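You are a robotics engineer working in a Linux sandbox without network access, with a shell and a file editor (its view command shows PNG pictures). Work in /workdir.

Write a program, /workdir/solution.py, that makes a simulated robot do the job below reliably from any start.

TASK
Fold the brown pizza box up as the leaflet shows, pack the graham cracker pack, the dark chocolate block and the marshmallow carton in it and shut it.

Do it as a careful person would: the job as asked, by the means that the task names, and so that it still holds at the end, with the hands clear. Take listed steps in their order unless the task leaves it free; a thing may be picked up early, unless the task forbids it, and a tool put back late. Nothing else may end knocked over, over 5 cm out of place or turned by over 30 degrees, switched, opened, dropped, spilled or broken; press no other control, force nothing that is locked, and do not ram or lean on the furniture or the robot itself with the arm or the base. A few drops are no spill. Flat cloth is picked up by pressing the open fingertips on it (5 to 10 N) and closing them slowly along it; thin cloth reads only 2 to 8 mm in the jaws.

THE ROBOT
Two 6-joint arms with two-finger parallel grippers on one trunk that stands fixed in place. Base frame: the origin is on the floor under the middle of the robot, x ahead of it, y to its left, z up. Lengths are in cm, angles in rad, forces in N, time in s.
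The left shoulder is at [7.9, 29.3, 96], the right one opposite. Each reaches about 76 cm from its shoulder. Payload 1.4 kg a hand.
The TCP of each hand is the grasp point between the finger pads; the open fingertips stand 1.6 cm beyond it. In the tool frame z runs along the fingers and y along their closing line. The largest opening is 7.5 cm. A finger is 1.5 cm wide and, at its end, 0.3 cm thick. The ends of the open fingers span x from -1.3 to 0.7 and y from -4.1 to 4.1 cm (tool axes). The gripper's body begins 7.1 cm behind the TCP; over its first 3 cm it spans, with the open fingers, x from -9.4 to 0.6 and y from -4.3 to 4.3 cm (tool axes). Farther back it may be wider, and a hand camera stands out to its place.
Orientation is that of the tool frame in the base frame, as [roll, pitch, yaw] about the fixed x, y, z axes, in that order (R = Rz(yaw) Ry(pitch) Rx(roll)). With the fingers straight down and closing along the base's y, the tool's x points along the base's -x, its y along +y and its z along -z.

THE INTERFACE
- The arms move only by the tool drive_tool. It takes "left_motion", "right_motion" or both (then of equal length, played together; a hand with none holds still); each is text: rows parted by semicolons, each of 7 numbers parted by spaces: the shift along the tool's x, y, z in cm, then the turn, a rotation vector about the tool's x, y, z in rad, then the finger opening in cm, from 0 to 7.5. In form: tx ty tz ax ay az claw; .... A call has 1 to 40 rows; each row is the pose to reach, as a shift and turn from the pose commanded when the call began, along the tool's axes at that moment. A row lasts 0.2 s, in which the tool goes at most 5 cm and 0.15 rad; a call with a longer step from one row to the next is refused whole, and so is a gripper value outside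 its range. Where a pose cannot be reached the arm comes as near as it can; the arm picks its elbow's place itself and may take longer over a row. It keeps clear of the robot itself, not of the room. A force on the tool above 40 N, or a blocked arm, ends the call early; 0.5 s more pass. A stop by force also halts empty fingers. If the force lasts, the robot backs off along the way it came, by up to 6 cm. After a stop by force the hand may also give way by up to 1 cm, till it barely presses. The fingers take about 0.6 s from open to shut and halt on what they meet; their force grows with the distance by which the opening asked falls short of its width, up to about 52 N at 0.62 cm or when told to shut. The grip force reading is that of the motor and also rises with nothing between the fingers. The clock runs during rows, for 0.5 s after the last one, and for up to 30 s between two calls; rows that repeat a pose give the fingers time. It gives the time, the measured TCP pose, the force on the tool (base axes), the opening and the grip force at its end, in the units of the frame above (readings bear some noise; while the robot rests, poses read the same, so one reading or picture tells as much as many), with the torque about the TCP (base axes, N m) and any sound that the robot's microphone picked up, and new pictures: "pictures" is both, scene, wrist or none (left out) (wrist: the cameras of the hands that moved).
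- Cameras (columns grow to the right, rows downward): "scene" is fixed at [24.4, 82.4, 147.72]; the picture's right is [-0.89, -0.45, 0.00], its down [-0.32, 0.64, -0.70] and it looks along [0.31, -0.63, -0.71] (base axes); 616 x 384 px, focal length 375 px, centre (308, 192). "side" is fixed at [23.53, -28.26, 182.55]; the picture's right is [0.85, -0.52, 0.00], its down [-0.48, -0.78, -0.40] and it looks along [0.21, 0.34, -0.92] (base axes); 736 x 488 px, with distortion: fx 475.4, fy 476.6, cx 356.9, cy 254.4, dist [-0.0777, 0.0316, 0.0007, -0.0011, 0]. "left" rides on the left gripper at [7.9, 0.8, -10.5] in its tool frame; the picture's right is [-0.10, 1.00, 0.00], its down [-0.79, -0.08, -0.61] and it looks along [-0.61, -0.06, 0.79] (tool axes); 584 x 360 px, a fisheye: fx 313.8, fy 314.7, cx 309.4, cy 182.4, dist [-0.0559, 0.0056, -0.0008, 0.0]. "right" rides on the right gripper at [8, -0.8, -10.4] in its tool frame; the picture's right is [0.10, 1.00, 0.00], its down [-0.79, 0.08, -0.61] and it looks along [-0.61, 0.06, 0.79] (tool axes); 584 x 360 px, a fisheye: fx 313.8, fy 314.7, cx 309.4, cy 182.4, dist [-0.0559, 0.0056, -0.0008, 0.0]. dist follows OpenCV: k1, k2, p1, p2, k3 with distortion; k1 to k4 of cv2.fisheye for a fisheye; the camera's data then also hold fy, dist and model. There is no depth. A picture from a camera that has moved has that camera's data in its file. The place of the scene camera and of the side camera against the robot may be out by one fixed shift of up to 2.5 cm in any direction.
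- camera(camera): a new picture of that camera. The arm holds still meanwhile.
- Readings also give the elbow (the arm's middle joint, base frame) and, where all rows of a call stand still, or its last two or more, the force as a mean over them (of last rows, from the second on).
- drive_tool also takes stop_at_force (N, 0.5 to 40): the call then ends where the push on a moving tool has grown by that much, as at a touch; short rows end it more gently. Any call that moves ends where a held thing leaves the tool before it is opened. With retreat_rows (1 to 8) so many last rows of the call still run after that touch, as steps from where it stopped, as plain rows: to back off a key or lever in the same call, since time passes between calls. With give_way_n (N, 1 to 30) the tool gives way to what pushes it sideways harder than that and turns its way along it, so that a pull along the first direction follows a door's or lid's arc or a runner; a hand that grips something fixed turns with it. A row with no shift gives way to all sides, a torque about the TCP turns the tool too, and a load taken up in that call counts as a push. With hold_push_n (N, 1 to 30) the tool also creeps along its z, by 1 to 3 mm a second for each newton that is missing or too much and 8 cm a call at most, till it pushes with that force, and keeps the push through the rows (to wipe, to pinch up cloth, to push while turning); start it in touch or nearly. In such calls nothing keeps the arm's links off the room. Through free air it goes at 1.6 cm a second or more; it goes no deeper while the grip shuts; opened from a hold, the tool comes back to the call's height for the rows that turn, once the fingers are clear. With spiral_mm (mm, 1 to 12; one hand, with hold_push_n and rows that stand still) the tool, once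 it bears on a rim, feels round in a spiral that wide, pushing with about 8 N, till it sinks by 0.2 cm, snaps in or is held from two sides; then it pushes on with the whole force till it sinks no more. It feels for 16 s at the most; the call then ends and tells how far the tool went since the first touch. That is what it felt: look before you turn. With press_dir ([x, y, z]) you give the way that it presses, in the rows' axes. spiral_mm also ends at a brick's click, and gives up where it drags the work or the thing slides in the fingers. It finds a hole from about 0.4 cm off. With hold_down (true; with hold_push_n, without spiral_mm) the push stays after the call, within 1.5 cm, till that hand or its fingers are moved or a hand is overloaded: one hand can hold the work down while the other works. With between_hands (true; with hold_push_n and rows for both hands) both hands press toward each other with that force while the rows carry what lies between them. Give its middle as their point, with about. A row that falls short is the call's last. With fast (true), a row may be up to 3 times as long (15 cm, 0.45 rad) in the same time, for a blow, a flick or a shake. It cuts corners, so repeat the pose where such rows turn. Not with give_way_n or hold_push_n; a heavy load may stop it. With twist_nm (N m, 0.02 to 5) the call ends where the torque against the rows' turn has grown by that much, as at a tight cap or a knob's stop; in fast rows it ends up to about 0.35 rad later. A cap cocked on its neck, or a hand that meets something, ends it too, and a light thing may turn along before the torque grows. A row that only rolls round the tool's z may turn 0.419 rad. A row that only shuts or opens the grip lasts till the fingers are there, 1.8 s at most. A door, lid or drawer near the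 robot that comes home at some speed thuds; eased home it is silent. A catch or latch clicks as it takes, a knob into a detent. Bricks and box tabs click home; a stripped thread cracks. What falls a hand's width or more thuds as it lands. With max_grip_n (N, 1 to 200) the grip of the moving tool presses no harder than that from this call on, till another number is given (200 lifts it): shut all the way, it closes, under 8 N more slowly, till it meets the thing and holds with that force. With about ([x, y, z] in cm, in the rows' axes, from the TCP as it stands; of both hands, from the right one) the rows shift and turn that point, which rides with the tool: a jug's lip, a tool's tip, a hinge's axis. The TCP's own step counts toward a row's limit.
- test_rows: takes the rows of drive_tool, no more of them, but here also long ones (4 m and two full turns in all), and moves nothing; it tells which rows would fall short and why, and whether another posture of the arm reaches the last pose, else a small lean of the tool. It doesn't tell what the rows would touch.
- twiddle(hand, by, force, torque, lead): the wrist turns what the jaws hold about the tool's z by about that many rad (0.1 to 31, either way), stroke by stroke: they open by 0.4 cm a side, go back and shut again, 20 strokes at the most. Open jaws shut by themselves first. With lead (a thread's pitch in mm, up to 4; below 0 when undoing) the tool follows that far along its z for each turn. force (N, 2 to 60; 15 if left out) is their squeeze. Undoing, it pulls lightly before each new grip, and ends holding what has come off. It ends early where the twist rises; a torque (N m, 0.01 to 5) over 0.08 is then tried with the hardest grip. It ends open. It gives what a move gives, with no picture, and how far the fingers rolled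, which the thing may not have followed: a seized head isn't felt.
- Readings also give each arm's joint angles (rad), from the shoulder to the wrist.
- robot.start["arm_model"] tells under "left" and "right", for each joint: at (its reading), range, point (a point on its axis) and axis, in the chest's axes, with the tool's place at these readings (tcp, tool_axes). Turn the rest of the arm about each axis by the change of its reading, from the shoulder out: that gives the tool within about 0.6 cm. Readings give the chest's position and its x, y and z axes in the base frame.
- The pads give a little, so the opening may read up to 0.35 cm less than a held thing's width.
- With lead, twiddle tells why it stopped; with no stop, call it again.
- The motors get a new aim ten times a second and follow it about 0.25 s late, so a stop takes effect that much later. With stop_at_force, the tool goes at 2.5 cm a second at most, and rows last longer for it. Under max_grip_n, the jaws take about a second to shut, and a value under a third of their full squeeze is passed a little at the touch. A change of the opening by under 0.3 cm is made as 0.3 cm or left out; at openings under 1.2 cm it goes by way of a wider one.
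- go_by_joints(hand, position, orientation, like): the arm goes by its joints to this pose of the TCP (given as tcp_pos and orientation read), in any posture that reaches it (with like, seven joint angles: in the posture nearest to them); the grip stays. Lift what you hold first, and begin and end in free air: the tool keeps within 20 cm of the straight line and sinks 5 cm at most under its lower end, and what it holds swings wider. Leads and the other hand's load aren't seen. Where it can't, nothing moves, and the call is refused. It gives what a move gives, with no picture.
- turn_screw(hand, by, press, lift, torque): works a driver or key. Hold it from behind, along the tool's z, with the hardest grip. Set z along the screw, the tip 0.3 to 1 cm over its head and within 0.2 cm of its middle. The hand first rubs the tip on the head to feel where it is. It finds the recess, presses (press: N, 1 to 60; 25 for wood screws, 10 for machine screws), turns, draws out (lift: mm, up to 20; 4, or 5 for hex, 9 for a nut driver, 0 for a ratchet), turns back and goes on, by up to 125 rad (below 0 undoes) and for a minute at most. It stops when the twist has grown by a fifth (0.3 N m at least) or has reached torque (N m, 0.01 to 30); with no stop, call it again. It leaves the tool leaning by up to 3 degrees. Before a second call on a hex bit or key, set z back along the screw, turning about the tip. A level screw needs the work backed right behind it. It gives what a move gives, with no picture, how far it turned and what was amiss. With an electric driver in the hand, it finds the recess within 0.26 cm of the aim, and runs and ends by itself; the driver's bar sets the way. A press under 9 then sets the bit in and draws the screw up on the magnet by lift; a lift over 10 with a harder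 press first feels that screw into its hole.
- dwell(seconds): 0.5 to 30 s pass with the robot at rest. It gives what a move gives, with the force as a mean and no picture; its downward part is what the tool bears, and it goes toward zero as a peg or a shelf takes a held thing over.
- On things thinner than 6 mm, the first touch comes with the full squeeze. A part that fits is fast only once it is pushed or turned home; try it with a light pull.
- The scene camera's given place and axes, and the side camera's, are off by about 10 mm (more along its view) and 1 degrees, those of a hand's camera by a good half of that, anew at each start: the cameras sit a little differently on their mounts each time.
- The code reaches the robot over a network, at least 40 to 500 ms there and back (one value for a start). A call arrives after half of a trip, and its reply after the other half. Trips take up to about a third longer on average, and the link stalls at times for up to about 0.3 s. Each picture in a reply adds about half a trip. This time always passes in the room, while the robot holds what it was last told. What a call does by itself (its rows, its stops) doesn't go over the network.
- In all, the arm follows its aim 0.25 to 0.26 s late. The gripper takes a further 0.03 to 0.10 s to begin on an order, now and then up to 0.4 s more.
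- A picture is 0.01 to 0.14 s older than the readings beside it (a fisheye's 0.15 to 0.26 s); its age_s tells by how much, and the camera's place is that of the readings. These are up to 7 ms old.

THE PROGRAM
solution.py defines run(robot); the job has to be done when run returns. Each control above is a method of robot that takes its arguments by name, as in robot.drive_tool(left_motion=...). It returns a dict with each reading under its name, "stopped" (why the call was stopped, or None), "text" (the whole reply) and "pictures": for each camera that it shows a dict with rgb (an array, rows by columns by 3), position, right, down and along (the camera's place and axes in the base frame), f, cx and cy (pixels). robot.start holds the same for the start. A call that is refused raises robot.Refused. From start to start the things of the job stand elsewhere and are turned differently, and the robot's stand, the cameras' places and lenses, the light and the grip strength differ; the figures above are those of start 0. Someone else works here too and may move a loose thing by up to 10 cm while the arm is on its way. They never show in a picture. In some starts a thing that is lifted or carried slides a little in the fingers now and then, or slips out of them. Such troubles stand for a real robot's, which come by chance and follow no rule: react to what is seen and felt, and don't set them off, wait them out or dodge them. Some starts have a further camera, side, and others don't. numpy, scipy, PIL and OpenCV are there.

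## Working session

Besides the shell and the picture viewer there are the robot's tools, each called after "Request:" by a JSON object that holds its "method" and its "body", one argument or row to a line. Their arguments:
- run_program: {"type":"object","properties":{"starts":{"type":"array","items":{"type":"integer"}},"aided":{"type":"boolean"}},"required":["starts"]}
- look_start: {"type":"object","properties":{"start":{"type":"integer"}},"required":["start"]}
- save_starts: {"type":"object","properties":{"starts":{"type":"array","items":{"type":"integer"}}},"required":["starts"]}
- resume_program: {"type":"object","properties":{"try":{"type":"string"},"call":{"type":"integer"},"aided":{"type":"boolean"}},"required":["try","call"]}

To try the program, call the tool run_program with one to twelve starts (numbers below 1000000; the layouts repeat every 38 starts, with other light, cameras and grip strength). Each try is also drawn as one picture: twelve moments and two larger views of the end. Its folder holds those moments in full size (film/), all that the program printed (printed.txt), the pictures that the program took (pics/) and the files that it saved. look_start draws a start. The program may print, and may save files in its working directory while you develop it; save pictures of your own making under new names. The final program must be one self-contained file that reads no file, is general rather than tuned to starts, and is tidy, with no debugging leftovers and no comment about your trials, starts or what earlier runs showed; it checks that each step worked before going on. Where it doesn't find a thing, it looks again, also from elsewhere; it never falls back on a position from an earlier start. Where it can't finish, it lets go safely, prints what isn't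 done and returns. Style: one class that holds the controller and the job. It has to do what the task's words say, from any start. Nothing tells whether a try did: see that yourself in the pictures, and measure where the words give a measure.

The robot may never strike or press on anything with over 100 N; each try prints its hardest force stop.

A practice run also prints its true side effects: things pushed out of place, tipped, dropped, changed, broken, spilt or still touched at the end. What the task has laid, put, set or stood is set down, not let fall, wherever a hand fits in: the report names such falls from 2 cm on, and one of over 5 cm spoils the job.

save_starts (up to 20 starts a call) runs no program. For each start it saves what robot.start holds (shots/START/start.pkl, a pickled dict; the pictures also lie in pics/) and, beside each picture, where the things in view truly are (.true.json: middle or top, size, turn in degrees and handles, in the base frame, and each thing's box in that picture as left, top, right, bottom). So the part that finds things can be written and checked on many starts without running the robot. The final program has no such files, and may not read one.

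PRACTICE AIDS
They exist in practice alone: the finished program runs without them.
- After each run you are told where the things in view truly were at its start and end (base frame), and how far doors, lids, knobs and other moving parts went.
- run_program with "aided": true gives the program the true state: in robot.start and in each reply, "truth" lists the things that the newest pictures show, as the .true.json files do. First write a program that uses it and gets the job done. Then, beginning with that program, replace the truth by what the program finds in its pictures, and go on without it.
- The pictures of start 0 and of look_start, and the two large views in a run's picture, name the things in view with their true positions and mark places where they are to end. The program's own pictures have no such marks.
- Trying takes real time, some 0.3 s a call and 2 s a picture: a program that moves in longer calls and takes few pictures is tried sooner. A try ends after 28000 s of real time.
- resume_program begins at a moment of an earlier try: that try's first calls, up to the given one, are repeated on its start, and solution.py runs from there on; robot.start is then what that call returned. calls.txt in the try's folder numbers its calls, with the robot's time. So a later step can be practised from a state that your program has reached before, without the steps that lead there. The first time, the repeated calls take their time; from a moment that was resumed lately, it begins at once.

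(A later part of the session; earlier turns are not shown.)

```bash
cd /workdir; cat src/e_fold.py src/f_ears.py
```

```text
    # ------------------------------------------------------------ folding

    def holds(self, hand, spots, states):
        """Ways to press a flat panel down at one of these spots."""
        spot, lean, toward, camera = grid(range(len(spots)), (12, 25, 35, 45, 52), range(0, 360, 20), range(0, 360, 30))
        spots = np.array(spots, float)[spot.astype(int)]
        tips = np.c_[spots[:, :2], np.full(len(spots), CARD)]
        R = leaning(lean, toward, camera)
        path = np.stack([tips + 8 * Z, tips + 4 * Z, tips], 1)
        return tips, R, self.postures(hand, path, R, 0, spots[:, 2] + (lean / 45) ** 2 + self.off_table(tips), states, force=np.outer([0, 0, -27], Z))

    def hold_down(self, hand, tip, R, force=27):
        """Presses the shut fingertips on a flat panel and leaves them there."""
        tip = tip + lowest(R) * Z
        self.park(OTHER[hand])
        self.hover(hand, tip + 8 * Z, R, 0)
        self.touch(hand, tip, R, 0)
        tip[:2] = self.tip(hand)[0][:2]
        self.move(hand, [tip] * 2, R, 0, np.outer([.2, 1], -force * Z), speed=1.5)
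        self.busy.add(hand)

    def plan_start(self, name):
        """Chooses the hand and posture for squeezing a flat flap off the table; gives the cost and the choice."""
        out = PANELS[name][1]
        span, most, places = SQUEEZES[name]
        place, skew, pitch, finger = grid(places, range(-20, 21, 10), range(-15, 36, 5), (1, -1))
        R = np.stack([straddling(out, skew, roll, pitch, finger) for roll in (2.5, 2.5, 2 - most)], 1)
        pivot = hinge_of(name, place) + (width_of(name) - span) * out + CARD / 2 * Z
        path = np.stack([pivot + 7 * Z, pivot, pivot], 1)
        cost = poor_catch(R[:, 0], out) + (pitch / 20) ** 2 + (skew / 12) ** 2 + ((place - places[0]) / 8) ** 2
        cost += self.off_table(pivot + span * out)
        options = []
        for hand in HANDS:
            numbers, costs, _ = self.postures(hand, path, R, span + .8, cost, force=np.outer([0, -28, -28], Z), at=pad(span, -finger)[:, None], best=2)
            options += [(cost, hand, pivot[i], skew[i], pitch[i], finger[i]) for i, cost in zip(numbers[:1], costs)]
        return self.cheapest(options)

    def start_flap(self, name, hand, pivot, skew, pitch, finger):
        """One finger presses beside the crease, the other squeezes the flap's edge, and the hand rolls it up."""
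        out = PANELS[name][1]
        span, most, _ = SQUEEZES[name]
        wide = span + .8
        R = straddling(out, skew, 2.4, pitch, finger)
        inner = pad(wide, -finger)
        pivot = pivot + lowest(R, wide, -finger) * Z
        self.park(OTHER[hand])
        self.hover(hand, pivot + 7 * Z, R, wide, inner)
        self.touch(hand, pivot, R, wide, inner)
        pivot[:2] = self.tip(hand, inner)[0][:2]
        self.press(hand, pivot, [R] * 2, wide, wide, finger, np.outer([-5, -25], Z), [-1, -5])
        self.press(hand, pivot, [R] * 4, 0, span, finger, -27 * Z, -5, max_grip_n=13)
        gap = self.readings[hand + '_finger_gap'] + .2
        pivot[:2] = self.tip(hand, pad(gap, -finger))[0][:2]
        rolls = np.array([0, 0, 0, 0, .07, .2, .45, .75, 1, .85, .7]) * most
        axes = rotation(np.outer(np.radians(rolls), np.cross(out, Z))) @ R
        forces, lifts = -28 * Z - np.outer(np.minimum(rolls / 4, 5), out), [-4, -3, -2, -1, 0, 1.5, 2.5, 3, 3, 2, .5]
        for part in (slice(9), slice(9, None)):
            self.press(hand, pivot, axes[part], 0, gap, finger, forces[part], lifts[part])
        self.press(hand, pivot, axes[[-1] * 3], wide, wide, finger, np.outer([-25, -20, 0], Z), 0, max_grip_n=200)
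        self.move(hand, [pivot + Z, pivot + 7 * Z], axes[-1], wide, at=inner)

    def press(self, hand, pivot, R, order, gap, finger, force, lift, **options):
        """Presses with one fingertip, at the pivot, while the other, the outer one, lifts."""
        inner, outer = pad(gap, -finger), pad(gap, finger)
        q = self.joints_for(hand, pivot, np.array(R), inner)
        lifting = self.yielding(hand, q, np.outer(lift, Z), outer)
        lead = self.yielding(hand, q, force, inner)
        self.drive(hand, np.clip(q + lead * self.bearable(hand, q, lead + lifting)[:, None] + lifting, LOW, HIGH), order, .8, **options)

    @staticmethod
    def gripping(name, angles, pitch, finger):
        """Fingertip places and axes (second axis) of hands (first axis) that pinch a flap of the flat blank at these angles."""
        out, radius = PANELS[name][1], width_of(name) - 2.2
        swings = rotation(np.outer(np.radians(angles) - np.pi / 2, np.cross(out, Z)))
        return hinge_of(name) + radius * swings[..., 2], swings @ straddling(out, 0, 0, pitch, finger)[..., None, :, :]

    def bendings(self, hand, name, finger):
        """The best way to bend a flap over in the fingers: its cost, the pitch, the finger and the angle reached."""
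        pitch, ways = np.arange(-45., 46, 5), []
        for top, penalty in ((141, 0), (130, 2.5), (115, 5)):
            tips, R = self.gripping(name, [80, 105, top], pitch, finger)
            numbers, costs, _ = self.postures(hand, tips, R, CARD, (pitch / 45) ** 2, touching=PANELS, best=2)
            ways += [(cost + penalty, pitch[i], finger, top) for i, cost in zip(numbers[:1], costs)]
        return self.cheapest(ways)

    def plan_raise(self, name):
        """Chooses the hands and postures for raising a flap that has been started; gives the cost and the choice."""
        out, width, hinge = PANELS[name][1], width_of(name), hinge_of(name)
        tips = hinge + np.array([(width + 1.2, 8), (width + 1.2, 0), (.8 * width, 2.3), (.6, width - 2.2)]) @ [out, Z]
        forces = np.outer([0, -5, -6, -6], out)
        skew, roll, pitch = grid(range(-20, 21, 10), (-5, 3, 12, 20), range(-20, 46, 5))
        options = []
        for hand in HANDS:
            places, axes, holding = self.holds(OTHER[hand], LIFT_HOLDS[name], [{**self.folds, name: 80}])
            for finger in (1, -1):
                bend = self.bendings(hand, name, finger)
                if bend[0] > HOPELESS:
                    continue
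                R = straddling(out, skew, roll, pitch, finger)
                cost = bend[0] + poor_catch(R, out) + (pitch / 30) ** 2 + (skew / 20) ** 2 + ((roll - 14) / 12) ** 2
                path = np.stack([R, R, R, np.broadcast_to(straddling(out, 0, 10, bend[1], finger), R.shape)], 1)
                total, i, j = self.best_pair(self.postures(hand, tips, path, LIFT_GAP, cost, touching=[name], force=forces, at=pad(LIFT_GAP, finger)), holding)
                if i is not None:
                    options.append((total, hand, R[i], bend[1:], places[j], axes[j]))
        return self.cheapest(options)

    def raise_flap(self, name, hand, R, bend, spot, axes):
        """Lifts a started flap by its edge while the other hand holds its parent down, pinches it and bends it over."""
        out, width, hinge = PANELS[name][1], width_of(name), hinge_of(name)
        finger, first = bend[1], self.folds[name]
        (grip,), (gripping,) = self.gripping(name, [80], *bend[:2])
        at = pad(LIFT_GAP, finger)
        angles = np.r_[first, np.arange(first + 9, 66, 12), 74]
        frames = rotation(np.outer(np.radians(angles), np.cross(out, Z))) @ np.array([out, np.cross(Z, out), Z]).T
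        turned = R @ rotation(np.outer(np.interp(angles, [30, 74], [0, 1]), rotvec(R.T @ gripping)))
        bites = np.interp(angles, [first, first + 55], [min(1.7, width * np.sin(np.radians(first)) + .2), 1.7])
        tips = [just_touching(name, {**self.folds, name: angle}, hinge + width * frame[:, 0] + (lowest(A, LIFT_GAP, finger) * (1 - angle / 90) - bite) * Z,
                              A, LIFT_GAP, out, finger) for angle, frame, A, bite in zip(angles, frames, turned, bites)]
        self.hold_down(OTHER[hand], spot, axes)
        self.hover(hand, tips[0] + 1.2 * out + 8 * Z, R, LIFT_GAP, at)
        self.move(hand, tips[0] + 1.2 * out + Z, R, LIFT_GAP, at=at)
        self.move(hand, [tips[0] + 1.2 * out, tips[0], tips[0]], R, LIFT_GAP, [0 * Z, -1 * out, Z - 4 * out], at, .8)
        forces = apply(frames, np.c_[np.interp(angles, [25, 80], [-4.5, -1]), 0 * angles, np.interp(angles, [10, 50], [3, 4.5])])
        force = self.shove(hand, tips[1:], turned[1:], LIFT_GAP, at, forces[1:], frames[1:], [(3 * (angle > 40), 2, 3.5) for angle in angles[1:]])
        self.pinch(hand, [tips[-1] - .4 * Z, grip, grip, grip], gripping, (3.4, 1.8, .4, .4), np.outer([1, .8, .4, 0], force * [1, 1, 0] - Z), finger)
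        self.assume(name, 80)
        self.withdraw(OTHER[hand])
        self.busy.add(hand)
        self.park(OTHER[hand])
        self.bend(hand, name, *bend)

    def bend(self, hand, name, pitch, finger, top):
        """Bends a pinched flap far over, holds it there for the crease to set, and eases it back."""
        angles = np.r_[np.linspace(88, top, 6), np.linspace(top, 86, 6)[1:]]
        tips, R = self.gripping(name, angles, pitch, finger)
        self.move(hand, tips[:6], R[:6], 0, speed=1.2)
        self.call('dwell', seconds=20)
        self.move(hand, tips[6:], R[6:], 0, speed=.8)
        self.leave_wall(hand, tips[-1], R[-1])

    @staticmethod
    def swings(name, angles):
        """For a flap at these angles: the way to its free edge, along its crease and out of its inner face, as columns."""
        out = PANELS[name][1]
        return rotation(np.outer(np.radians(angles), np.cross(out, Z))) @ np.array([out, np.cross(Z, out), Z]).T

    def plan_crease(self, name):
        """Chooses the hands and postures for pressing a raised side over; gives the cost and the choice."""
        out = PANELS[name][1]
        frames = self.swings(name, [85, 85, 125, 165])
        place, tilt, pitch, finger = grid((0, -3, 3), (8, 16, 24), range(-30, 41, 5), (1, -1))
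        R = straddling(out, 0, -tilt, pitch, finger)
        hinges = hinge_of(name, place)
        tips = hinges[:, None] + (width_of(name) - 1.3) * frames[..., 0] + np.outer([6, 0, 0, 0], Z)
        cost = (pitch / 35) ** 2 + ((tilt - 18) / 12) ** 2 + (place / 5) ** 2
        options = []
        for hand in HANDS:
            places, axes, holding = self.holds(OTHER[hand], CREASE_HOLDS, [self.folds, {**self.folds, name: 165}])
            total, i, j = self.best_pair(self.postures(hand, tips, R, HOOK_GAP, cost, touching=[name], force=frames[..., 2] * np.c_[[0, 0, 6, 9]], at=pad(HOOK_GAP, finger)[:, None]), holding)
            if i is not None:
                options.append((total, hand, hinges[i], R[i], finger[i], places[j], axes[j]))
        return self.cheapest(options)

    def crease(self, name, hand, hinge, R, finger, spot, axes):
        """Presses a raised flap nearly flat with the outer fingertip, the inner one hooked over its edge, so that it stays upright."""
        first, at = self.folds[name], pad(HOOK_GAP, finger)
        angles = np.r_[first - 8, np.linspace(98, 165, 6)]
        frames = self.swings(name, angles)
        tips = np.array([just_touching(name, {**self.folds, name: angle}, hinge + (width_of(name) - 1.2) * frame[:, 0], R, HOOK_GAP, -frame[:, 2], finger)
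                         for angle, frame in zip(angles, frames)])
        forces = frames[..., 2] * (.5 / (width_of(name) - 1.3) * np.clip(angles - first, 0, .45 * angles))[:, None]
        self.hold_down(OTHER[hand], spot, axes)
        self.hover(hand, tips[0] + 6 * Z, R, 3.5, at=pad(3.5, finger))
        self.move(hand, tips[:2], R, 3.5, forces[:2], pad(3.5, finger), 1.2)
        self.shove(hand, tips[1:], R, HOOK_GAP, at, forces[1:], frames[1:], [(2, 2, 3)] * 6)
        self.call('dwell', seconds=10)
        self.move(hand, tips[-2:0:-1], R, HOOK_GAP, forces[-2:0:-1] * np.c_[[.7, .6, .4, .2, 0]], at, .7)
        self.move(hand, [tips[1], tips[1] + 6 * Z], R, 3, at=pad(3, finger))
        self.withdraw(OTHER[hand])

    def wall_grips(self, hand, wall, places, states=(None,)):
        """Ways to take a raised side by its faces, at one of these places along it."""
        _, out, crease, _ = PANELS[wall]
        place, pitch, finger = grid(range(len(places)), range(-40, 46, 5), (1, -1))
        R = straddling(out, 0, 2, pitch, finger)
        tips = (crease + .1) * out + np.array(places)[place.astype(int), None] * Y + 3 * Z
        return tips, R, self.postures(hand, np.stack([tips + 7 * Z, tips], 1), R, 3.5, (pitch / 45) ** 2 + .3 * place + self.off_table(tips), states, [wall], -12 * Z)

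    def take_wall(self, hand, wall, tip, R, press=10):
        """Pinches a raised side and presses it onto the table."""
        astride = tip + (.3 + 4 * np.cos(np.radians(self.folds[wall]))) * PANELS[wall][1]
        self.park(OTHER[hand])
        self.hover(hand, astride + 7 * Z, R, 4.5)
        self.move(hand, astride, R, 4.5)
        self.pinch(hand, [tip] * 3, R)
        self.busy.add(hand)
        self.assume(wall, 88, 3)
        self.move(hand, self.tip(hand)[0], R, 0, -press * Z)

    def leave_wall(self, hand, tip, R):
        self.move(hand, tip, R, 0, speed=.8)
        self.move(hand, [tip] * 3, R, [.8, 2, 4.5], speed=.4)
        self.move(hand, tip + 7 * Z, R, 4.5)
        self.busy.discard(hand)

    def ear_path(self, name, R, finger):
        """Places and pushes for the outer fingertip to sweep an ear round, low down, and back onto its wall."""
        side, ahead, crease, _ = PANELS[name]
        out = PANELS[side][1]
        tips, pushes = [], []
        for angle in (min(self.folds[name], 0), 20, 50, 75, 100, 125, 148, 166):
            folds = {**self.folds, side: 88, name: angle}
            Rp, tp = panel_frames(folds)[name]
            tip = Rp @ (10.3 * out + (crease + np.interp(angle, [20, 90, 160], [5.1, 4.3, 4])) * ahead) + tp
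            tip[2] = 1.4 + lowest(R, EAR_GAP, finger)
            push = unit(Rp[:, 2] * [1, 1, 0])
            tips.append(just_touching(name, folds, tip, R, EAR_GAP, -push, finger))
            pushes.append(1.1 * push)
        return np.array(tips), np.array(pushes)

    def plan_ear(self, name):
        """Chooses the hands and postures for folding an ear; gives the cost and the choice."""
        side, ahead, crease, _ = PANELS[name]
        out = PANELS[side][1]
        skew, roll, pitch, finger = grid((-20, -10, 0, 10, 20), (0, 5, 10), range(-20, 41, 5), (1, -1))
        R = straddling(out, skew, roll, pitch, finger)
        middles = np.array([(9.5, 14, 9), (9.5, 14, 1.5), (7, 14, 1.5), (2.3, 10, 1.5), (5.5, 5, 1.5), (2.3, 10, 9)]) @ [out, ahead, Z]
        cost = (pitch / 35) ** 2 + (skew / 12) ** 2 + ((roll - 5) / 10) ** 2 + (np.maximum(overhang(R, -ahead), 0) / .12) ** 2
        options = []
        for hand in HANDS:
            places, axes, holding = self.wall_grips(OTHER[hand], side, -ahead[1] * np.array([5, 3.5]))
            total, i, j = self.best_pair(self.postures(hand, middles, R, EAR_GAP, cost, touching=[name, side]), holding)
            if i is not None:
                options.append((total, hand, R[i], finger[i], places[j], axes[j]))
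        return self.cheapest(options)

    def fold_ear(self, name, hand, R, finger, spot, axes):
        """Sweeps an ear round with one finger, while the other hand holds its side."""
        side = PANELS[name][0]
        out = PANELS[side][1]
        tips, pushes = self.ear_path(name, R, finger)
        at = pad(EAR_GAP, finger)
        entry = tips[0] + 1.3 * out
        self.take_wall(OTHER[hand], side, spot, axes)
        self.hover(hand, entry + 8 * Z, R, EAR_GAP, at)
        self.move(hand, entry, R, EAR_GAP, at=at)
        self.move(hand, tips, R, EAR_GAP, pushes, at, 1)
        self.move(hand, tips[:2:-1], R, EAR_GAP, pushes[:2:-1] * np.c_[[.7, .5, .2, 0, 0]], at, .7)
        self.move(hand, tips[3] + 8 * Z, R, EAR_GAP, at=at)
        self.leave_wall(OTHER[hand], spot, axes)
```

```bash
cd /workdir; cat src/g_front.py src/h_lid.py
```

```text
    def plan_front(self, name):
        """Chooses the hands and postures for rolling the front wall over the ears; gives the cost and the choice."""
        skew, pitch, finger = grid((-10, 0, 10), range(-15, 31, 5), (1, -1))
        R = np.stack([straddling(-Y, skew, roll, pitch, finger) for roll in (25, 25, 35, 38, 42, 0, 0)], 1)
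        tips = np.array([(-22.5, 8), (-22.5, .6), (-15, 8), (-6.5, 8.5), (-7.3, 4), (-8.8, 2.4), (-8.8, 9)]) @ [Y, Z]
        cost = (pitch / 12) ** 2 + (skew / 6) ** 2 + poor_catch(R[:, 0], -Y)
        options = []
        for hand in HANDS:
            places, axes, holding = self.holds(OTHER[hand], FRONT_HOLDS, [self.folds])
            total, i, j = self.best_pair(self.postures(hand, tips, R, 3, cost, touching=PANELS), holding)
            if i is not None:
                options.append((total, hand, skew[i], pitch[i], finger[i], places[j], axes[j]))
        return self.cheapest(options)

    def roll_front(self, name, hand, skew, pitch, finger, spot, axes):
        """Wedges under the inner wall and stands the front wall up by it."""

        def way(angle):
            return -np.cos(np.radians(angle)) * Y + np.sin(np.radians(angle)) * Z

        def leaned(roll):
            return straddling(-Y, skew, roll, pitch, finger)

        R, at = leaned(25), pad(LIFT_GAP, finger)
        self.hold_down(OTHER[hand], spot, axes)
        start = -22 * Y + lowest(R, LIFT_GAP, finger) * Z
        self.hover(hand, start + 8 * Z, R, LIFT_GAP, at)
        edge = start + 1.7 * Y
        self.touch(hand, start, R, LIFT_GAP, at)
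        self.move(hand, [edge - .2 * Z, edge], R, LIFT_GAP, [Y, 4 * Y], at, 1.2)
        tips, frames, forces, rolls = [], [], [], []
        for wall, bend, radius, roll, force in ((3, 13, 5.2, 32, (-4, 1.5)), (8, 22, 4.8, 40, (-3, 2)), (15, 32, 4.3, 40, (-2.5, 2)), (25, 36, 4, 40, (-2, 2)),
                                                (40, 34, 4, 38, (-1.5, 2)), (55, 30, 4, 38, (-1, 2)), (72, 30, 4, 38, (-1, 2.5)), (86, 36, 4, 38, (-1.5, 3))):
            tips.append(-9.15 * Y + .15 * Z + 5.7 * way(wall) + radius * way(wall + bend) - .15 * way(wall + bend + 90))
            frames.append(np.array([way(wall + bend), X, way(wall + bend + 90)]).T)
            forces.append(frames[-1] @ [force[0], 0, force[1]])
            rolls.append(leaned(roll))
        self.shove(hand, tips, np.array(rolls), LIFT_GAP, at, forces, frames, [(2.5 * (k > 0), 1, 3) for k in range(len(tips))])
        self.move(hand, [tips[-2], tips[-3], tips[-3] + 4 * (Z - Y), tips[-3] + 9 * Z - 6 * Y], rolls[-1], LIFT_GAP, at=at, speed=1.5)
        self.withdraw(OTHER[hand])

    def lock_stages(self):
        """States of the inner wall as it is rolled in: the inner fingertip's places, the wall's frames, the pushes, the rolls and openings."""
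        first = [self.folds[crease] for crease in FRONT]
        # the three creases, the fingertip's distance from the last one, the hand's roll, the push along and across the inner wall
        stages = np.array([(first[0] - 15, *first[1:], 4, 35, 0, 0), (*first, 4, 35, 0, 0), (75, 25, 34, 4, 35, -.5, 1.5), (87, 30, 37, 4, 35, -1.5, 3),
                           (88, 36, 43, 4, 35, -1.5, 4), (88, 42, 50, 3.8, 35, -1, 5), (88, 50, 60, 3.6, 35, 0, 6), (88, 60, 70, 3.4, 32, 0, 7)], float)
        states = self.posed(FRONT, stages)
        Rp, tp = map(np.array, zip(*(panel_frames(folds)['inner wall'] for folds in states)))
        tips, frames = tp - (15.34 + stages[:, 3:4]) * Rp[..., 1], Rp @ np.array([-Y, X, Z]).T
        return states, tips, frames, apply(frames, stages[:, [5, 5, 6]] * [1, 0, 1]), stages[:, 4], np.array([7] * 6 + [4.9, 4])

    def plan_lock(self, name):
        """Chooses the hands and postures for rolling the inner wall in; gives the cost and the choice."""
        states, tips, _, _, rolls, gaps = self.lock_stages()
        skew, pitch, finger = grid((-10, 0, 10), range(-15, 31, 5), (1, -1))
        R = np.stack([straddling(-Y, skew, roll, pitch, finger) for roll in (rolls[0], *rolls[1::2], -5, 0)], 1)
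        tips, gaps = np.r_[[tips[0] + 3 * (Z - Y)], tips[1::2], [(0, -7, .8), (0, -7, 10)]], np.r_[7, gaps[1::2], 3, 4]
        options = []
        for hand in HANDS:
            places, axes, holding = self.holds(OTHER[hand], FRONT_HOLDS, states[3::3])
            rolling = self.postures(hand, tips, R, gaps, (pitch / 12) ** 2 + (skew / 6) ** 2, [self.folds, *states[1::2], *states[-1:] * 2], PANELS,
                                    at=pad(gaps, -finger[:, None]), stepwise=True)
            total, i, j = self.best_pair(rolling, holding)
            if i is not None:
                options.append((total, hand, skew[i], pitch[i], finger[i], places[j], axes[j]))
        return self.cheapest(options)

    def lock_front(self, name, hand, skew, pitch, finger, spot, axes):
        """Rolls the raised inner wall over the ears with the inner fingertip, pinches it against the front wall and rubs it down."""
        states, tips, frames, forces, rolls, gaps = self.lock_stages()
        R, at = straddling(-Y, skew, rolls, pitch, finger), pad(7, -finger)
        tips = np.array([just_touching(name, folds, tip, A, 5, -frame[:, 2], -finger) for folds, tip, A, frame in zip(states, tips, R, frames)])
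        self.hold_down(OTHER[hand], spot, axes)
        self.hover(hand, tips[0] + 3 * (Z - Y), R[0], 7, at)
        self.move(hand, tips[:2], R[:2], 7, at=at, speed=1.5)
        self.shove(hand, tips[2:6], R[2:6], 7, at, forces[2:6], frames[2:6], [(2, 1, 3)] * 4)
        for k in (6, 7):
            self.move(hand, [tips[k]] * 2, R[k], gaps[k], (forces[k, 2] - 3) * Z, pad(gaps[k], -finger), .8)
        for roll, gap, lift in ((12, 3.2, -5), (-5, 3, -4), (-5, 0, 0), (0, 0, 0)):
            R = straddling(-Y, skew, roll, pitch, finger)
            self.move(hand, [(0, -9.35, 1)] * 3, R, gap, lift * Z, pad(max(gap, 1.2), finger), .8)
        for height in (1, 2.6, 2.6):
            if not self.locked:
                self.move(hand, [(0, -8.8, height)] * 2, R, 1.3 * (height > 1), speed=.6)
                self.move(hand, [(0, -8.8, height)] * 4, R, 0, max_grip_n=5)
                self.move(hand, [(0, -8.8, z) for z in (height, height, .8, .8)], R, 0, np.outer([4, 8, 8, 11], -Z), speed=.25)
        self.move(hand, [(0, -8.8, 1), (0, -8.8, 1), (0, -8.8, 10)], R, [1.3, 4, 4], speed=1, max_grip_n=200)
        self.withdraw(OTHER[hand])

    def plan_seat(self, name):
        """Chooses the hand and posture for pressing on the front wall's top; gives the cost and the choice."""
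        skew, roll, pitch, finger = grid((-20, 0, 20), range(-30, 31, 10), (-6, 0, 6), (1, -1))
        R, cost = straddling(X, skew, roll, pitch, finger), (skew / 20) ** 2 + (roll / 25) ** 2 + (pitch / 5) ** 2
        options = []
        for hand in HANDS:
            numbers, costs, _ = self.postures(hand, [(0, -8.7, 12), (0, -8.7, 5.8)], R, 0, cost, touching=PANELS, force=np.outer([0, -22], Z), best=1)
            options += [(cost, hand, R[i]) for i, cost in zip(numbers, costs)]
        return self.cheapest(options)

    def seat_tabs(self, name, hand, R):
        """Presses on the front wall's top, harder and harder, till the tabs click into their slots."""
        top = np.array([0, -8.7, 5.8 + lowest(R)])
        self.park(OTHER[hand])
        self.hover(hand, top + 6 * Z, R, 0)
        self.move(hand, top + Z, R, 0)
        for force in (4, 10, 16, 22):
            if not self.locked and self.tip(hand)[0][2] > 5:
                self.move(hand, [top] * 2, R, 0, -force * Z, speed=.6)
        self.move(hand, [top, top + 6 * Z], R, 0, speed=1.5)

    def posed(self, names, rows):
        """The box's states with these creases at the angles of each row."""
        return [{**self.folds, **dict(zip(names, row))} for row in rows]

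    def steady(self, hand, states):
        """Ways to hold the box by a side, near the front, while the lid goes through these states."""
        ways = []
        for wall in ('near side', 'far side'):
            tips, R, (numbers, costs, balls) = self.wall_grips(hand, wall, [-3, 0, -5], states)
            ways += [(costs, [(wall, tips[i], R[i]) for i in numbers], balls)]
        costs, grips, balls = zip(*ways)
        return sum(grips, []), np.concatenate(costs), np.concatenate(balls)

    def plan_lid(self, name):
        """Chooses the hands and postures for raising the lid; gives the cost and the choice."""
        states = self.posed(LID, np.linspace((18, 12, 36), LID_OVER, 3))
        place, skew, pitch, finger = grid((0, -3, 3), (-10, 0, 10), range(-15, 31, 5), (1, -1))
        low = np.stack([straddling(Y, skew, 25, pitch, finger)] * 2, 1)
        tips, R = pinching('lid flap', states, np.c_[place, 34 + 0 * place, 0 * place], 90 + finger * pitch, finger)
        tips = np.concatenate([place[:, None, None] * X + [(0, 37.5, 8), (0, 37, .6)], tips], 1)
        cost = (pitch / 20) ** 2 + (skew / 8) ** 2 + (place / 5) ** 2 + poor_catch(low[:, 0], Y)
        options = []
        for hand in HANDS:
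            total, i, grip = self.best_pair(self.postures(hand, tips, np.concatenate([low, R], 1), 3, cost, touching=LID), self.steady(OTHER[hand], states))
            if i is not None:
                options.append((total, hand, place[i], skew[i], pitch[i], finger[i], grip))
        return self.cheapest(options)

    def raise_lid(self, name, hand, place, skew, pitch, finger, grip):
        """Wedges under the lid's flap, lifts and pinches it, and stands the back wall up by it."""
        R, at = straddling(Y, skew, 25, pitch, finger), pad(LIFT_GAP, finger)
        self.take_wall(OTHER[hand], *grip)
        start = place * X + 38 * Y + lowest(R, LIFT_GAP, finger) * Z
        self.hover(hand, start + 8 * Z, R, LIFT_GAP, at)
        edge = start - 1.7 * Y
        self.touch(hand, start, R, LIFT_GAP, at)
        self.move(hand, [edge - .2 * Z, edge], R, LIFT_GAP, [-Y, -3 * Y], at, 1.2)
        # the three creases, the fingertip's distance from the last one, the hand's roll, the push along and across the flap
        stages = np.array([(1, 1, 16, 4.3, 32, -3, 1.5), (3, 2, 26, 3.8, 38, -2, 1.5), (7, 5, 33, 3, 38, -1, 1), (12, 9, 36, 2.4, 35, 0, 1), (18, 12, 36, 2, 28, 0, 1)])
        Rp, tp = map(np.array, zip(*(panel_frames(folds)['lid flap'] for folds in self.posed(LID, stages))))
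        tips = apply(Rp, np.c_[place + 0 * stages[:, 3], 32 + stages[:, 3], 0 * stages[:, 3] - CARD / 2]) + tp
        frames = Rp @ np.array([Y, X, Z]).T
        self.shove(hand, tips, straddling(Y, skew, stages[:, 4], pitch, finger), LIFT_GAP, at, apply(frames, stages[:, [5, 5, 6]] * [1, 0, 1]), frames, [(1, 1, 2)] * len(tips))
        states = self.posed(LID, np.linspace((18, 12, 36), LID_OVER, 10))
        tips, R = pinching('lid flap', states, (place, 34, 0), 90 + finger * pitch, finger)
        self.pinch(hand, tips[[0] * 4], R[0], (3.4, 1.8, .4, .4), finger=finger)
        self.move(hand, tips, R, 0, speed=2)
        self.call('dwell', seconds=15)
        tips, R = pinching('lid flap', self.posed(LID, np.linspace(LID_OVER, (45, 15, 22), 5)), (place, 34, 0), 90 + finger * pitch, finger)
        self.move(hand, tips, R, 0, speed=1.5)
        self.let_go(hand, tips[-1], R[-1])
        self.leave_wall(OTHER[hand], *grip[1:])

    def let_go(self, hand, tip, R, gap=4.5):
        """Opens a pinch slowly and draws the fingers back."""
        self.move(hand, [tip] * 3, R, [.8, 2, gap], speed=.4)
        self.move(hand, tip - 5 * R[:, 2], R, gap)

    def plan_twist(self, name):
        """Chooses how to pinch a flap of the raised lid and bend it over, and how the lid leans meanwhile."""
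        point, bearings, firsts, last, leans = self.twisting(name)
        bearing, finger = grid(bearings, (1, -1))
        rest, names, ways, options = [self.folds[crease] for crease in LID[:2]], (*LID[:2], name), {hand: [] for hand in HANDS}, []
        for first in self.folds[name] + np.array(firsts):
            for lean in leans:
                states = self.posed(names, [(*rest, self.folds[name])] * 2 + list(np.linspace((*rest, first), (*lean, last), 5)))
                tips, R = pinching(name, states, np.tile(point, (len(bearing), 1)), bearing, finger)
                R[:, :2] = R[:, 2:3]
                pushed = [{**folds, 'lid flap': -35} if name not in LID and folds[name] > 100 else folds for folds in states]
                tips[:, 0] -= 6 * R[:, 0, :, 2]
                cost = ((bearing - bearings[0]) / 40) ** 2 + ((sum(lean) - sum(rest)) / 60) ** 2 + ((first - self.folds[name]) / 35) ** 2
                for hand in HANDS:
                    found = self.postures(hand, tips, R, np.array([6, 6, 1, 1, 1, 1, 1]), cost, pushed, LID + (name,), best=2, stepwise=True)
                    ways[hand] += [(cost, (bearing[i], finger[i], states[2:]), balls) for i, cost, balls in zip(*found)]
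        for hand in HANDS:
            if ways[hand]:
                costs, choices, balls = zip(*sorted(ways[hand], key=lambda way: way[0])[:8])
                total, choice, grip = self.best_pair((choices, np.array(costs), np.array(balls)), self.steady(OTHER[hand], choices[0][2][::4]))
                if choice:
                    options.append((total, hand, *choice, grip))
        return self.cheapest(options)

    @staticmethod
    def twisting(name):
        """Where a flap of the lid is pinched, from which bearings, how far it may be turned beforehand and is turned, and the lid's leans."""
        out = PANELS[name][1]
        if name == 'lid flap':
            return (0, 34, 0), 90 + np.array([0, 10, -10, 20, -20, 30, -30, 40, -40]), (0,), 118, [(5, 5), (15, 5), (25, 5), (35, 0), (45, -10)]
        return ((PANELS[name][2] + 3.5) * out + 28 * Y, 90 - out[0] * np.array([10, -10, 0, 20, 30, 40]), (0, 15, 30), 156,
                [(35, 5), (50, 5), (65, 10), (80, 15)])

    def twist(self, name, hand, bearing, finger, states, grip):
        """Pinches a wing or the flap of the raised lid, bends it over, and holds it there for the crease to set."""
        point, names = self.twisting(name)[0], (*LID[:2], name)
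        first, last = (np.array([state[crease] for crease in names]) for state in states[::4])
        tips, R = pinching(name, [self.folds] + self.posed(names, np.linspace(first, last, 12)), point, bearing, finger)
        self.take_wall(OTHER[hand], *grip)
        self.hover(hand, tips[0] - 6 * R[1, :, 2], R[1], 6.5)
        self.move(hand, tips[0], R[1], 6.5)
        self.pinch(hand, tips[[0, 0, 1]], R[1])
        self.move(hand, tips[1:], R[1:], 0, speed=1.5)
        self.call('dwell', seconds=5 if name in LID else 20)
        rest = 1 + round(11 * max(0, .6 * last[2] - first[2]) / (last[2] - first[2]))
        self.move(hand, tips[:rest - 1:-1], R[:rest - 1:-1], 0, speed=1.2)
        self.let_go(hand, tips[rest], R[rest], 3)
        self.leave_wall(OTHER[hand], *grip[1:])
```

```bash
cd /workdir; cat src/i_pack.py src/j_shut.py
```

```text
    # ------------------------------------------------------------ packing

    def snack_pose(self, name):
        """A snack's middle and axes in the box's frame."""
        (middle, R, _), (origin, Rb) = self.things[name], self.box_frame()
        return (middle - origin) @ Rb, Rb.T @ R

    def plan_carry(self, name, spin, way):
        """Chooses the hand and its axes on a snack, where it lies and on its way down; gives the cost and the choice."""
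        half, (middle, axes) = SNACKS[name][0], self.snack_pose(name)
        pitch, roll, finger, flip = grid(range(-15, 51, 5), (0, 8, -8), (1, -1), (0, 1))
        taking, laying = axes @ straddling(Y, 0, roll, pitch, finger), spin @ turn(2, flip * np.pi) @ straddling(Y, 0, 0, pitch, finger)
        spots = np.array([middle + 9 * Z, middle, way[0] + 5 * Z, way[-1] + half[2] * Z])
        gaps, cost = 2 * half[1] + np.array([2.6, 2.6, 0, 0]), ((pitch - 15) / 20) ** 2 + (roll / 5) ** 2
        options = []
        for hand in HANDS:
            numbers, costs, _ = self.postures(hand, spots, np.stack([taking, taking, laying, laying], 1), np.minimum(gaps, 7.5), cost,
                                              touching=[name, *self.packed, 'near back ear', 'far back ear'], best=1)
            options += [(cost, hand, axes.T @ taking[i], laying[i], way) for i, cost in zip(numbers, costs)]
        return self.cheapest(options)

    def plan_pack(self, name):
        passing, landing, resting = SNACKS[name][1]
        return self.plan_carry(name, np.eye(3), np.array([(0, passing, 3), (0, landing, 2.8), (0, landing, .5), (0, resting, .45), (0, resting, 0)]) + CARD * Z)

    def carry(self, name, hand, grip, laying, way):
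        """Takes a snack by its long sides and lays it down, the middle of its underside going this way."""
        half = SNACKS[name][0]
        (middle, axes), wide = self.snack_pose(name), min(7.5, 2 * half[1] + 2.6)
        height = max(2 * half[2] - 1.5, .3 + lowest(axes @ grip, wide))
        self.park(OTHER[hand])
        self.hover(hand, middle + 9 * Z, axes @ grip, wide, thing=name)
        middle, axes = self.snack_pose(name)
        tip, R, way = middle + (height - half[2]) * Z, axes @ grip, way + height * Z
        self.move(hand, [tip + 7 * Z, tip + 3 * Z, tip], R, wide, speed=1.5)
        self.move(hand, [tip] * 6, R, 0, max_grip_n=8)
        self.check_grip(hand, name)
        self.found.discard(name)
        self.packed.discard(name)
        self.move(hand, tip + 7 * Z, R, 0, speed=2)
        self.check_grip(hand, name)
        self.swing(hand, way[0] + 4 * Z, laying)
        self.check_grip(hand, name)
        self.move(hand, [*way, way[-1] - .1 * Z], laying, 0, speed=.7)
        gap = self.readings[hand + '_finger_gap'] + .8
        self.move(hand, [way[-1]] * 3, laying, gap, speed=.5)
        self.move(hand, way[-1] + np.outer([2.5, 9], Z), laying, gap, speed=1.5)

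    def check_grip(self, hand, name):
        if abs(self.readings[hand + '_finger_gap'] - 2 * SNACKS[name][0][1]) > .8:
            raise RuntimeError(f'the {name} is not in the fingers as it should be')

    def swing(self, hand, goal, R):
        """Takes what the hand holds straight across, turning it the way that the wrist allows."""
        tip = self.tip(hand)[0]
        start, end = self.joints(hand), self.joints_for(hand, np.array(goal, float), R)
        share = np.linspace(0, 1, 9)[1:, None]
        turned = self.box_frame()[1].T @ self.mounting(hand)[0] @ chain(hand, start + share * (end - start) + self.value(hand)[:6])[1]
        self.move(hand, tip + share * (goal - tip), turned, 0, speed=3)

    def locate(self, *names):
        """Looks down into the box for snacks; those that are not in there are found on the table."""
        origin, Rb = self.box_frame()
        hand = HANDS[int(origin[1] < 15)]
        x, y, yaw = grid(np.arange(-6, 6.1, .5), np.arange(-8, 8.1, .5), np.radians(np.arange(0, 180, 6)))
        for _ in range(2):
            postures = self.viewpoints(hand, origin, (30, 38), 2000)
            eyes = np.array([self.camera_pose({'name': hand, 'joints': q})[0] for q in postures])
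            pictures = self.view_from(hand, postures[np.argsort(length(eyes[:, :2] - origin[:2]))])
            self.assume('box', doubt=(.4, .4, .02))
            self.confirm('box', pictures)
            origin, Rb = self.box_frame()
            poses = np.c_[np.c_[x, y] @ Rb[:2, :2].T + origin[:2], yaw + self.box[2]]
            names = [name for name in names if not (pictures and self.find_packed(name, pictures[0], poses))]
            if not names:
                return
        for name in names:
            self.packed.discard(name)
            self.seek(name, self.overview())

    def find_packed(self, name, picture, poses):
        """Tells if a snack's colour fills its outline at one of these poses in the box, and if so, keeps that pose."""
        before = self.estimates()
        self.packed.add(name)
        self.search(name, [picture], poses, .5)
        self.fit(picture, name)
        if cv2.mean(picture[name].clip(0), self.shadow(picture, name)[0])[0] < .35:
            self.state, self.spread = before
            return False
        self.found.add(name)
        return True

    def lies_well(self, name, tolerance):
        """Tells if a snack lies in the box, clear of the wings' way and within so much of its lane."""
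        if name not in self.packed:
            return False
        (middle, axes), (half, lanes) = self.snack_pose(name), SNACKS[name]
        extent = np.abs(axes[:2]) @ half
        return abs(middle[0]) + extent[0] < 7.2 + .2 * tolerance and abs(middle[1] - lanes[2]) + extent[1] < half[1] + tolerance

    def pack_snack(self, name):
        self.tried.clear()
        for attempt in range(6):
            if self.lies_well(name, 2 + attempt):
                return
            if name in self.packed:
                cost, *choice = self.plan_pack(name)
                if cost > COLLIDING:
                    continue
            else:
                choice = self.arrange(name, lambda: self.plan_pack(name), STORE)
            self.attempt(self.carry, name, *choice)
            self.locate(*self.packed | {name})
        if name not in self.packed:
            raise RuntimeError(f'the {name} does not get into the box')

    def check_packing(self):
        for name in 2 * list(SNACKS):
            if name not in self.packed:
                self.pack_snack(name)
        if len(self.packed) < len(SNACKS):
            raise RuntimeError('the snacks do not stay in the box')

    def lid_stages(self):
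        """States of the closing lid, with how far from its hinge it is pushed, and the opening of the pushing hand."""
        first = np.array([self.folds[name] for name in LID[:2]])
        stages = np.array([(48, 13, 15, 2), (72, 17, 13.5, 3), (89, 22, 11.5, 4), (89.5, 38, 9, 6), (89.8, 50, 6.8, 6.5), (90, 59, 5.1, 6.5)], float)
        stages = np.r_[[(*first, np.interp(first.sum(), [60, 150], [15, 8]), 2)], stages[(stages[:, :2].sum(1) > first.sum() + 12) | (stages[:, 0] == 90)]]
        return self.posed(LID[:2], stages), stages[:, 2], stages[:, 3]

    @staticmethod
    def on_face(name, folds, place, reach):
        """A point on the outer face of a panel of the lid, so far from its crease, and the way into that face."""
        Rp, tp = panel_frames(folds)[name]
        return tp + Rp @ (place, PANELS[name][2] + reach, -CARD / 2), Rp[:, 2]

    def tuck_stages(self):
        """States of the lid as its flap is tucked in: where the inner and the outer finger lie, the hand's roll and the push."""
        # the lid's crease and the flap's, how far from the edge the inner and the outer finger lie, the push on the lid and on the flap
        rest = min(self.folds['lid flap'], 72)
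        stages = np.array([(48, rest - 25, 3, 4.2, 0, 0), (60, rest - 15, 3, 3.8, .7, 0), (66, 85, 3.5, 3.4, 1, 2),
                           (68, 110, 4, 3.4, 1, 3), (73, 107, 4, 3.4, 1, 3), (77, 102, 4, 3.2, 1, 2.5)])
        states = self.posed(LID, np.c_[np.full(len(stages), 90), stages[:, :2]])
        tops, downs = map(np.array, zip(*(self.on_face('lid', folds, 0, width_of('lid') - inner) for folds, inner in zip(states, stages[:, 2]))))
        faces, backs = map(np.array, zip(*(self.on_face('lid flap', folds, 0, outer) for folds, outer in zip(states, stages[:, 3]))))
        return states, tops, faces, np.degrees(np.arctan2(*(tops - faces).T[:0:-1])), stages[:, 4:5] * downs + stages[:, 5:] * backs

    def plan_shut(self, name):
        """Chooses the hands and postures for shutting the lid; gives the cost and the choice."""
        states, reaches, gaps = self.lid_stages()
        skew, pitch, finger = grid((-15, 0, 15), range(-30, 41, 10), (1, -1))
        R = np.stack([straddling(Y, skew, roll, pitch, finger) for roll in np.interp(reaches, [5, 14], [41, 28])], 1)
        tips = np.array([self.on_face(name, folds, 0, reach)[0] for folds, reach in zip(states, reaches)]) + Y
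        order = np.r_[0, :len(states)]
        path = np.tile(tips[order], (len(R), 1, 1))
        path[:, 0] += 1.5 * Y - 6 * R[:, 0, :, 2]
        tucked, tops, _, rolls, _ = self.tuck_stages()
        ways = skews, pitches, fingers = grid((-10, 0, 10), range(-20, 31, 5), (1, -1))
        axes = np.stack([straddling(-Y, skews, roll, pitches, fingers) for roll in (12, *rolls, 40)], 1)
        spots, widths = np.r_[[(0, -4, 5.8)], tops, [(0, -9.7, 3.5)]], np.r_[7.5, [5.5] * len(tops), 0]
        options = []
        for hand in HANDS:
            behind = self.postures(hand, path, R[:, order], gaps[order], (pitch / 25) ** 2 + (skew / 15) ** 2, states[:1] + states, LID,
                                   at=pad(gaps[order], -finger[:, None]), stepwise=True)
            ahead = self.postures(OTHER[hand], spots, axes, widths, (pitches / 15) ** 2 + (skews / 8) ** 2, [{**tucked[0], name: 90}, *tucked, tucked[0]],
                                  PANELS, at=pad(widths, -fingers[:, None]), stepwise=True)
            total, i, j = self.best_pair(behind, ahead)
            if i is not None:
                options.append((total, hand, R[i], finger[i], [way[j] for way in ways]))
        return self.cheapest(options)

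    def shut_lid(self, name, hand, R, finger, ahead):
        """One hand pushes the lid over and then backs the box; the other stops it from sliding and tucks the flap in."""
        states, reaches, gaps = self.lid_stages()
        spots, ways = zip(*(self.on_face('lid', folds, 0, reach) for folds, reach in zip(states, reaches)))
        tips = np.array([just_touching('lid', folds, spot, A, gap, -way, -finger) for folds, spot, A, way, gap in zip(states, spots, R, ways, gaps)])
        forces = np.array([way * max(0, .3 * (folds['lid'] - 10)) / reach for folds, way, reach in zip(states, ways, reaches)])
        at, other, stop, axes = pad(gaps, -finger), OTHER[hand], np.array([0, -9.7, 3.5]), straddling(-Y, ahead[0], 40, *ahead[1:])
        self.hover(other, stop - 2 * Y + 5 * Z, axes, 0)
        self.move(other, [stop - 2 * Y, stop], axes, 0, speed=1.5)
        self.busy.add(other)
        self.hover(hand, tips[0] + 2.5 * Y - 6 * R[0, :, 2], R[0], gaps[0], at[0])
        self.move(hand, tips[0] + 2.5 * Y, R[0], gaps[0], at=at[0])
        for k in range(len(states)):
            self.move(hand, [tips[k]] * 2, R[k], gaps[k], forces[k], at[k], 1.2)
        for crease in LID[:2]:
            self.assume(crease, states[-1][crease], 5)
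        self.busy = {hand}
        self.move(other, stop - 4 * Y + 2 * Z, axes, 0)
        self.tuck_flap(other, *ahead)

    def tuck_flap(self, hand, skew, pitch, finger):
        """Straddles the lid's front edge, folds the flap in with the outer finger and leads it down into the box."""
        for top, face, roll, force in zip(*self.tuck_stages()[1:]):
            gap, R = min(7.5, length(top - face)), straddling(-Y, skew, roll, pitch, finger)
            if not force.any():
                self.hover(hand, top - 3 * R[:, 2], R, gap, pad(gap, -finger))
            self.move(hand, [face] * 2, R, gap, force, pad(gap, finger), .8)
        R, gaps = straddling(-Y, skew, 12, pitch, finger), np.array([gap, gap, 7.5, 7.5])
        self.move(hand, [top] * 4, R, gaps, -2 * Z, pad(gaps, -finger), 1)
        top[2] = 5.8
        self.move(hand, [top] * 2, R, 7.5, -8 * Z, pad(7.5, -finger), 1)
        self.call('dwell', seconds=30)
        self.withdraw(OTHER[hand], 14)
        self.move(hand, [top + .5 * Z, top + 2 * Z], R, 7.5, at=pad(7.5, -finger), speed=.5)
        self.withdraw(hand, 14)
```

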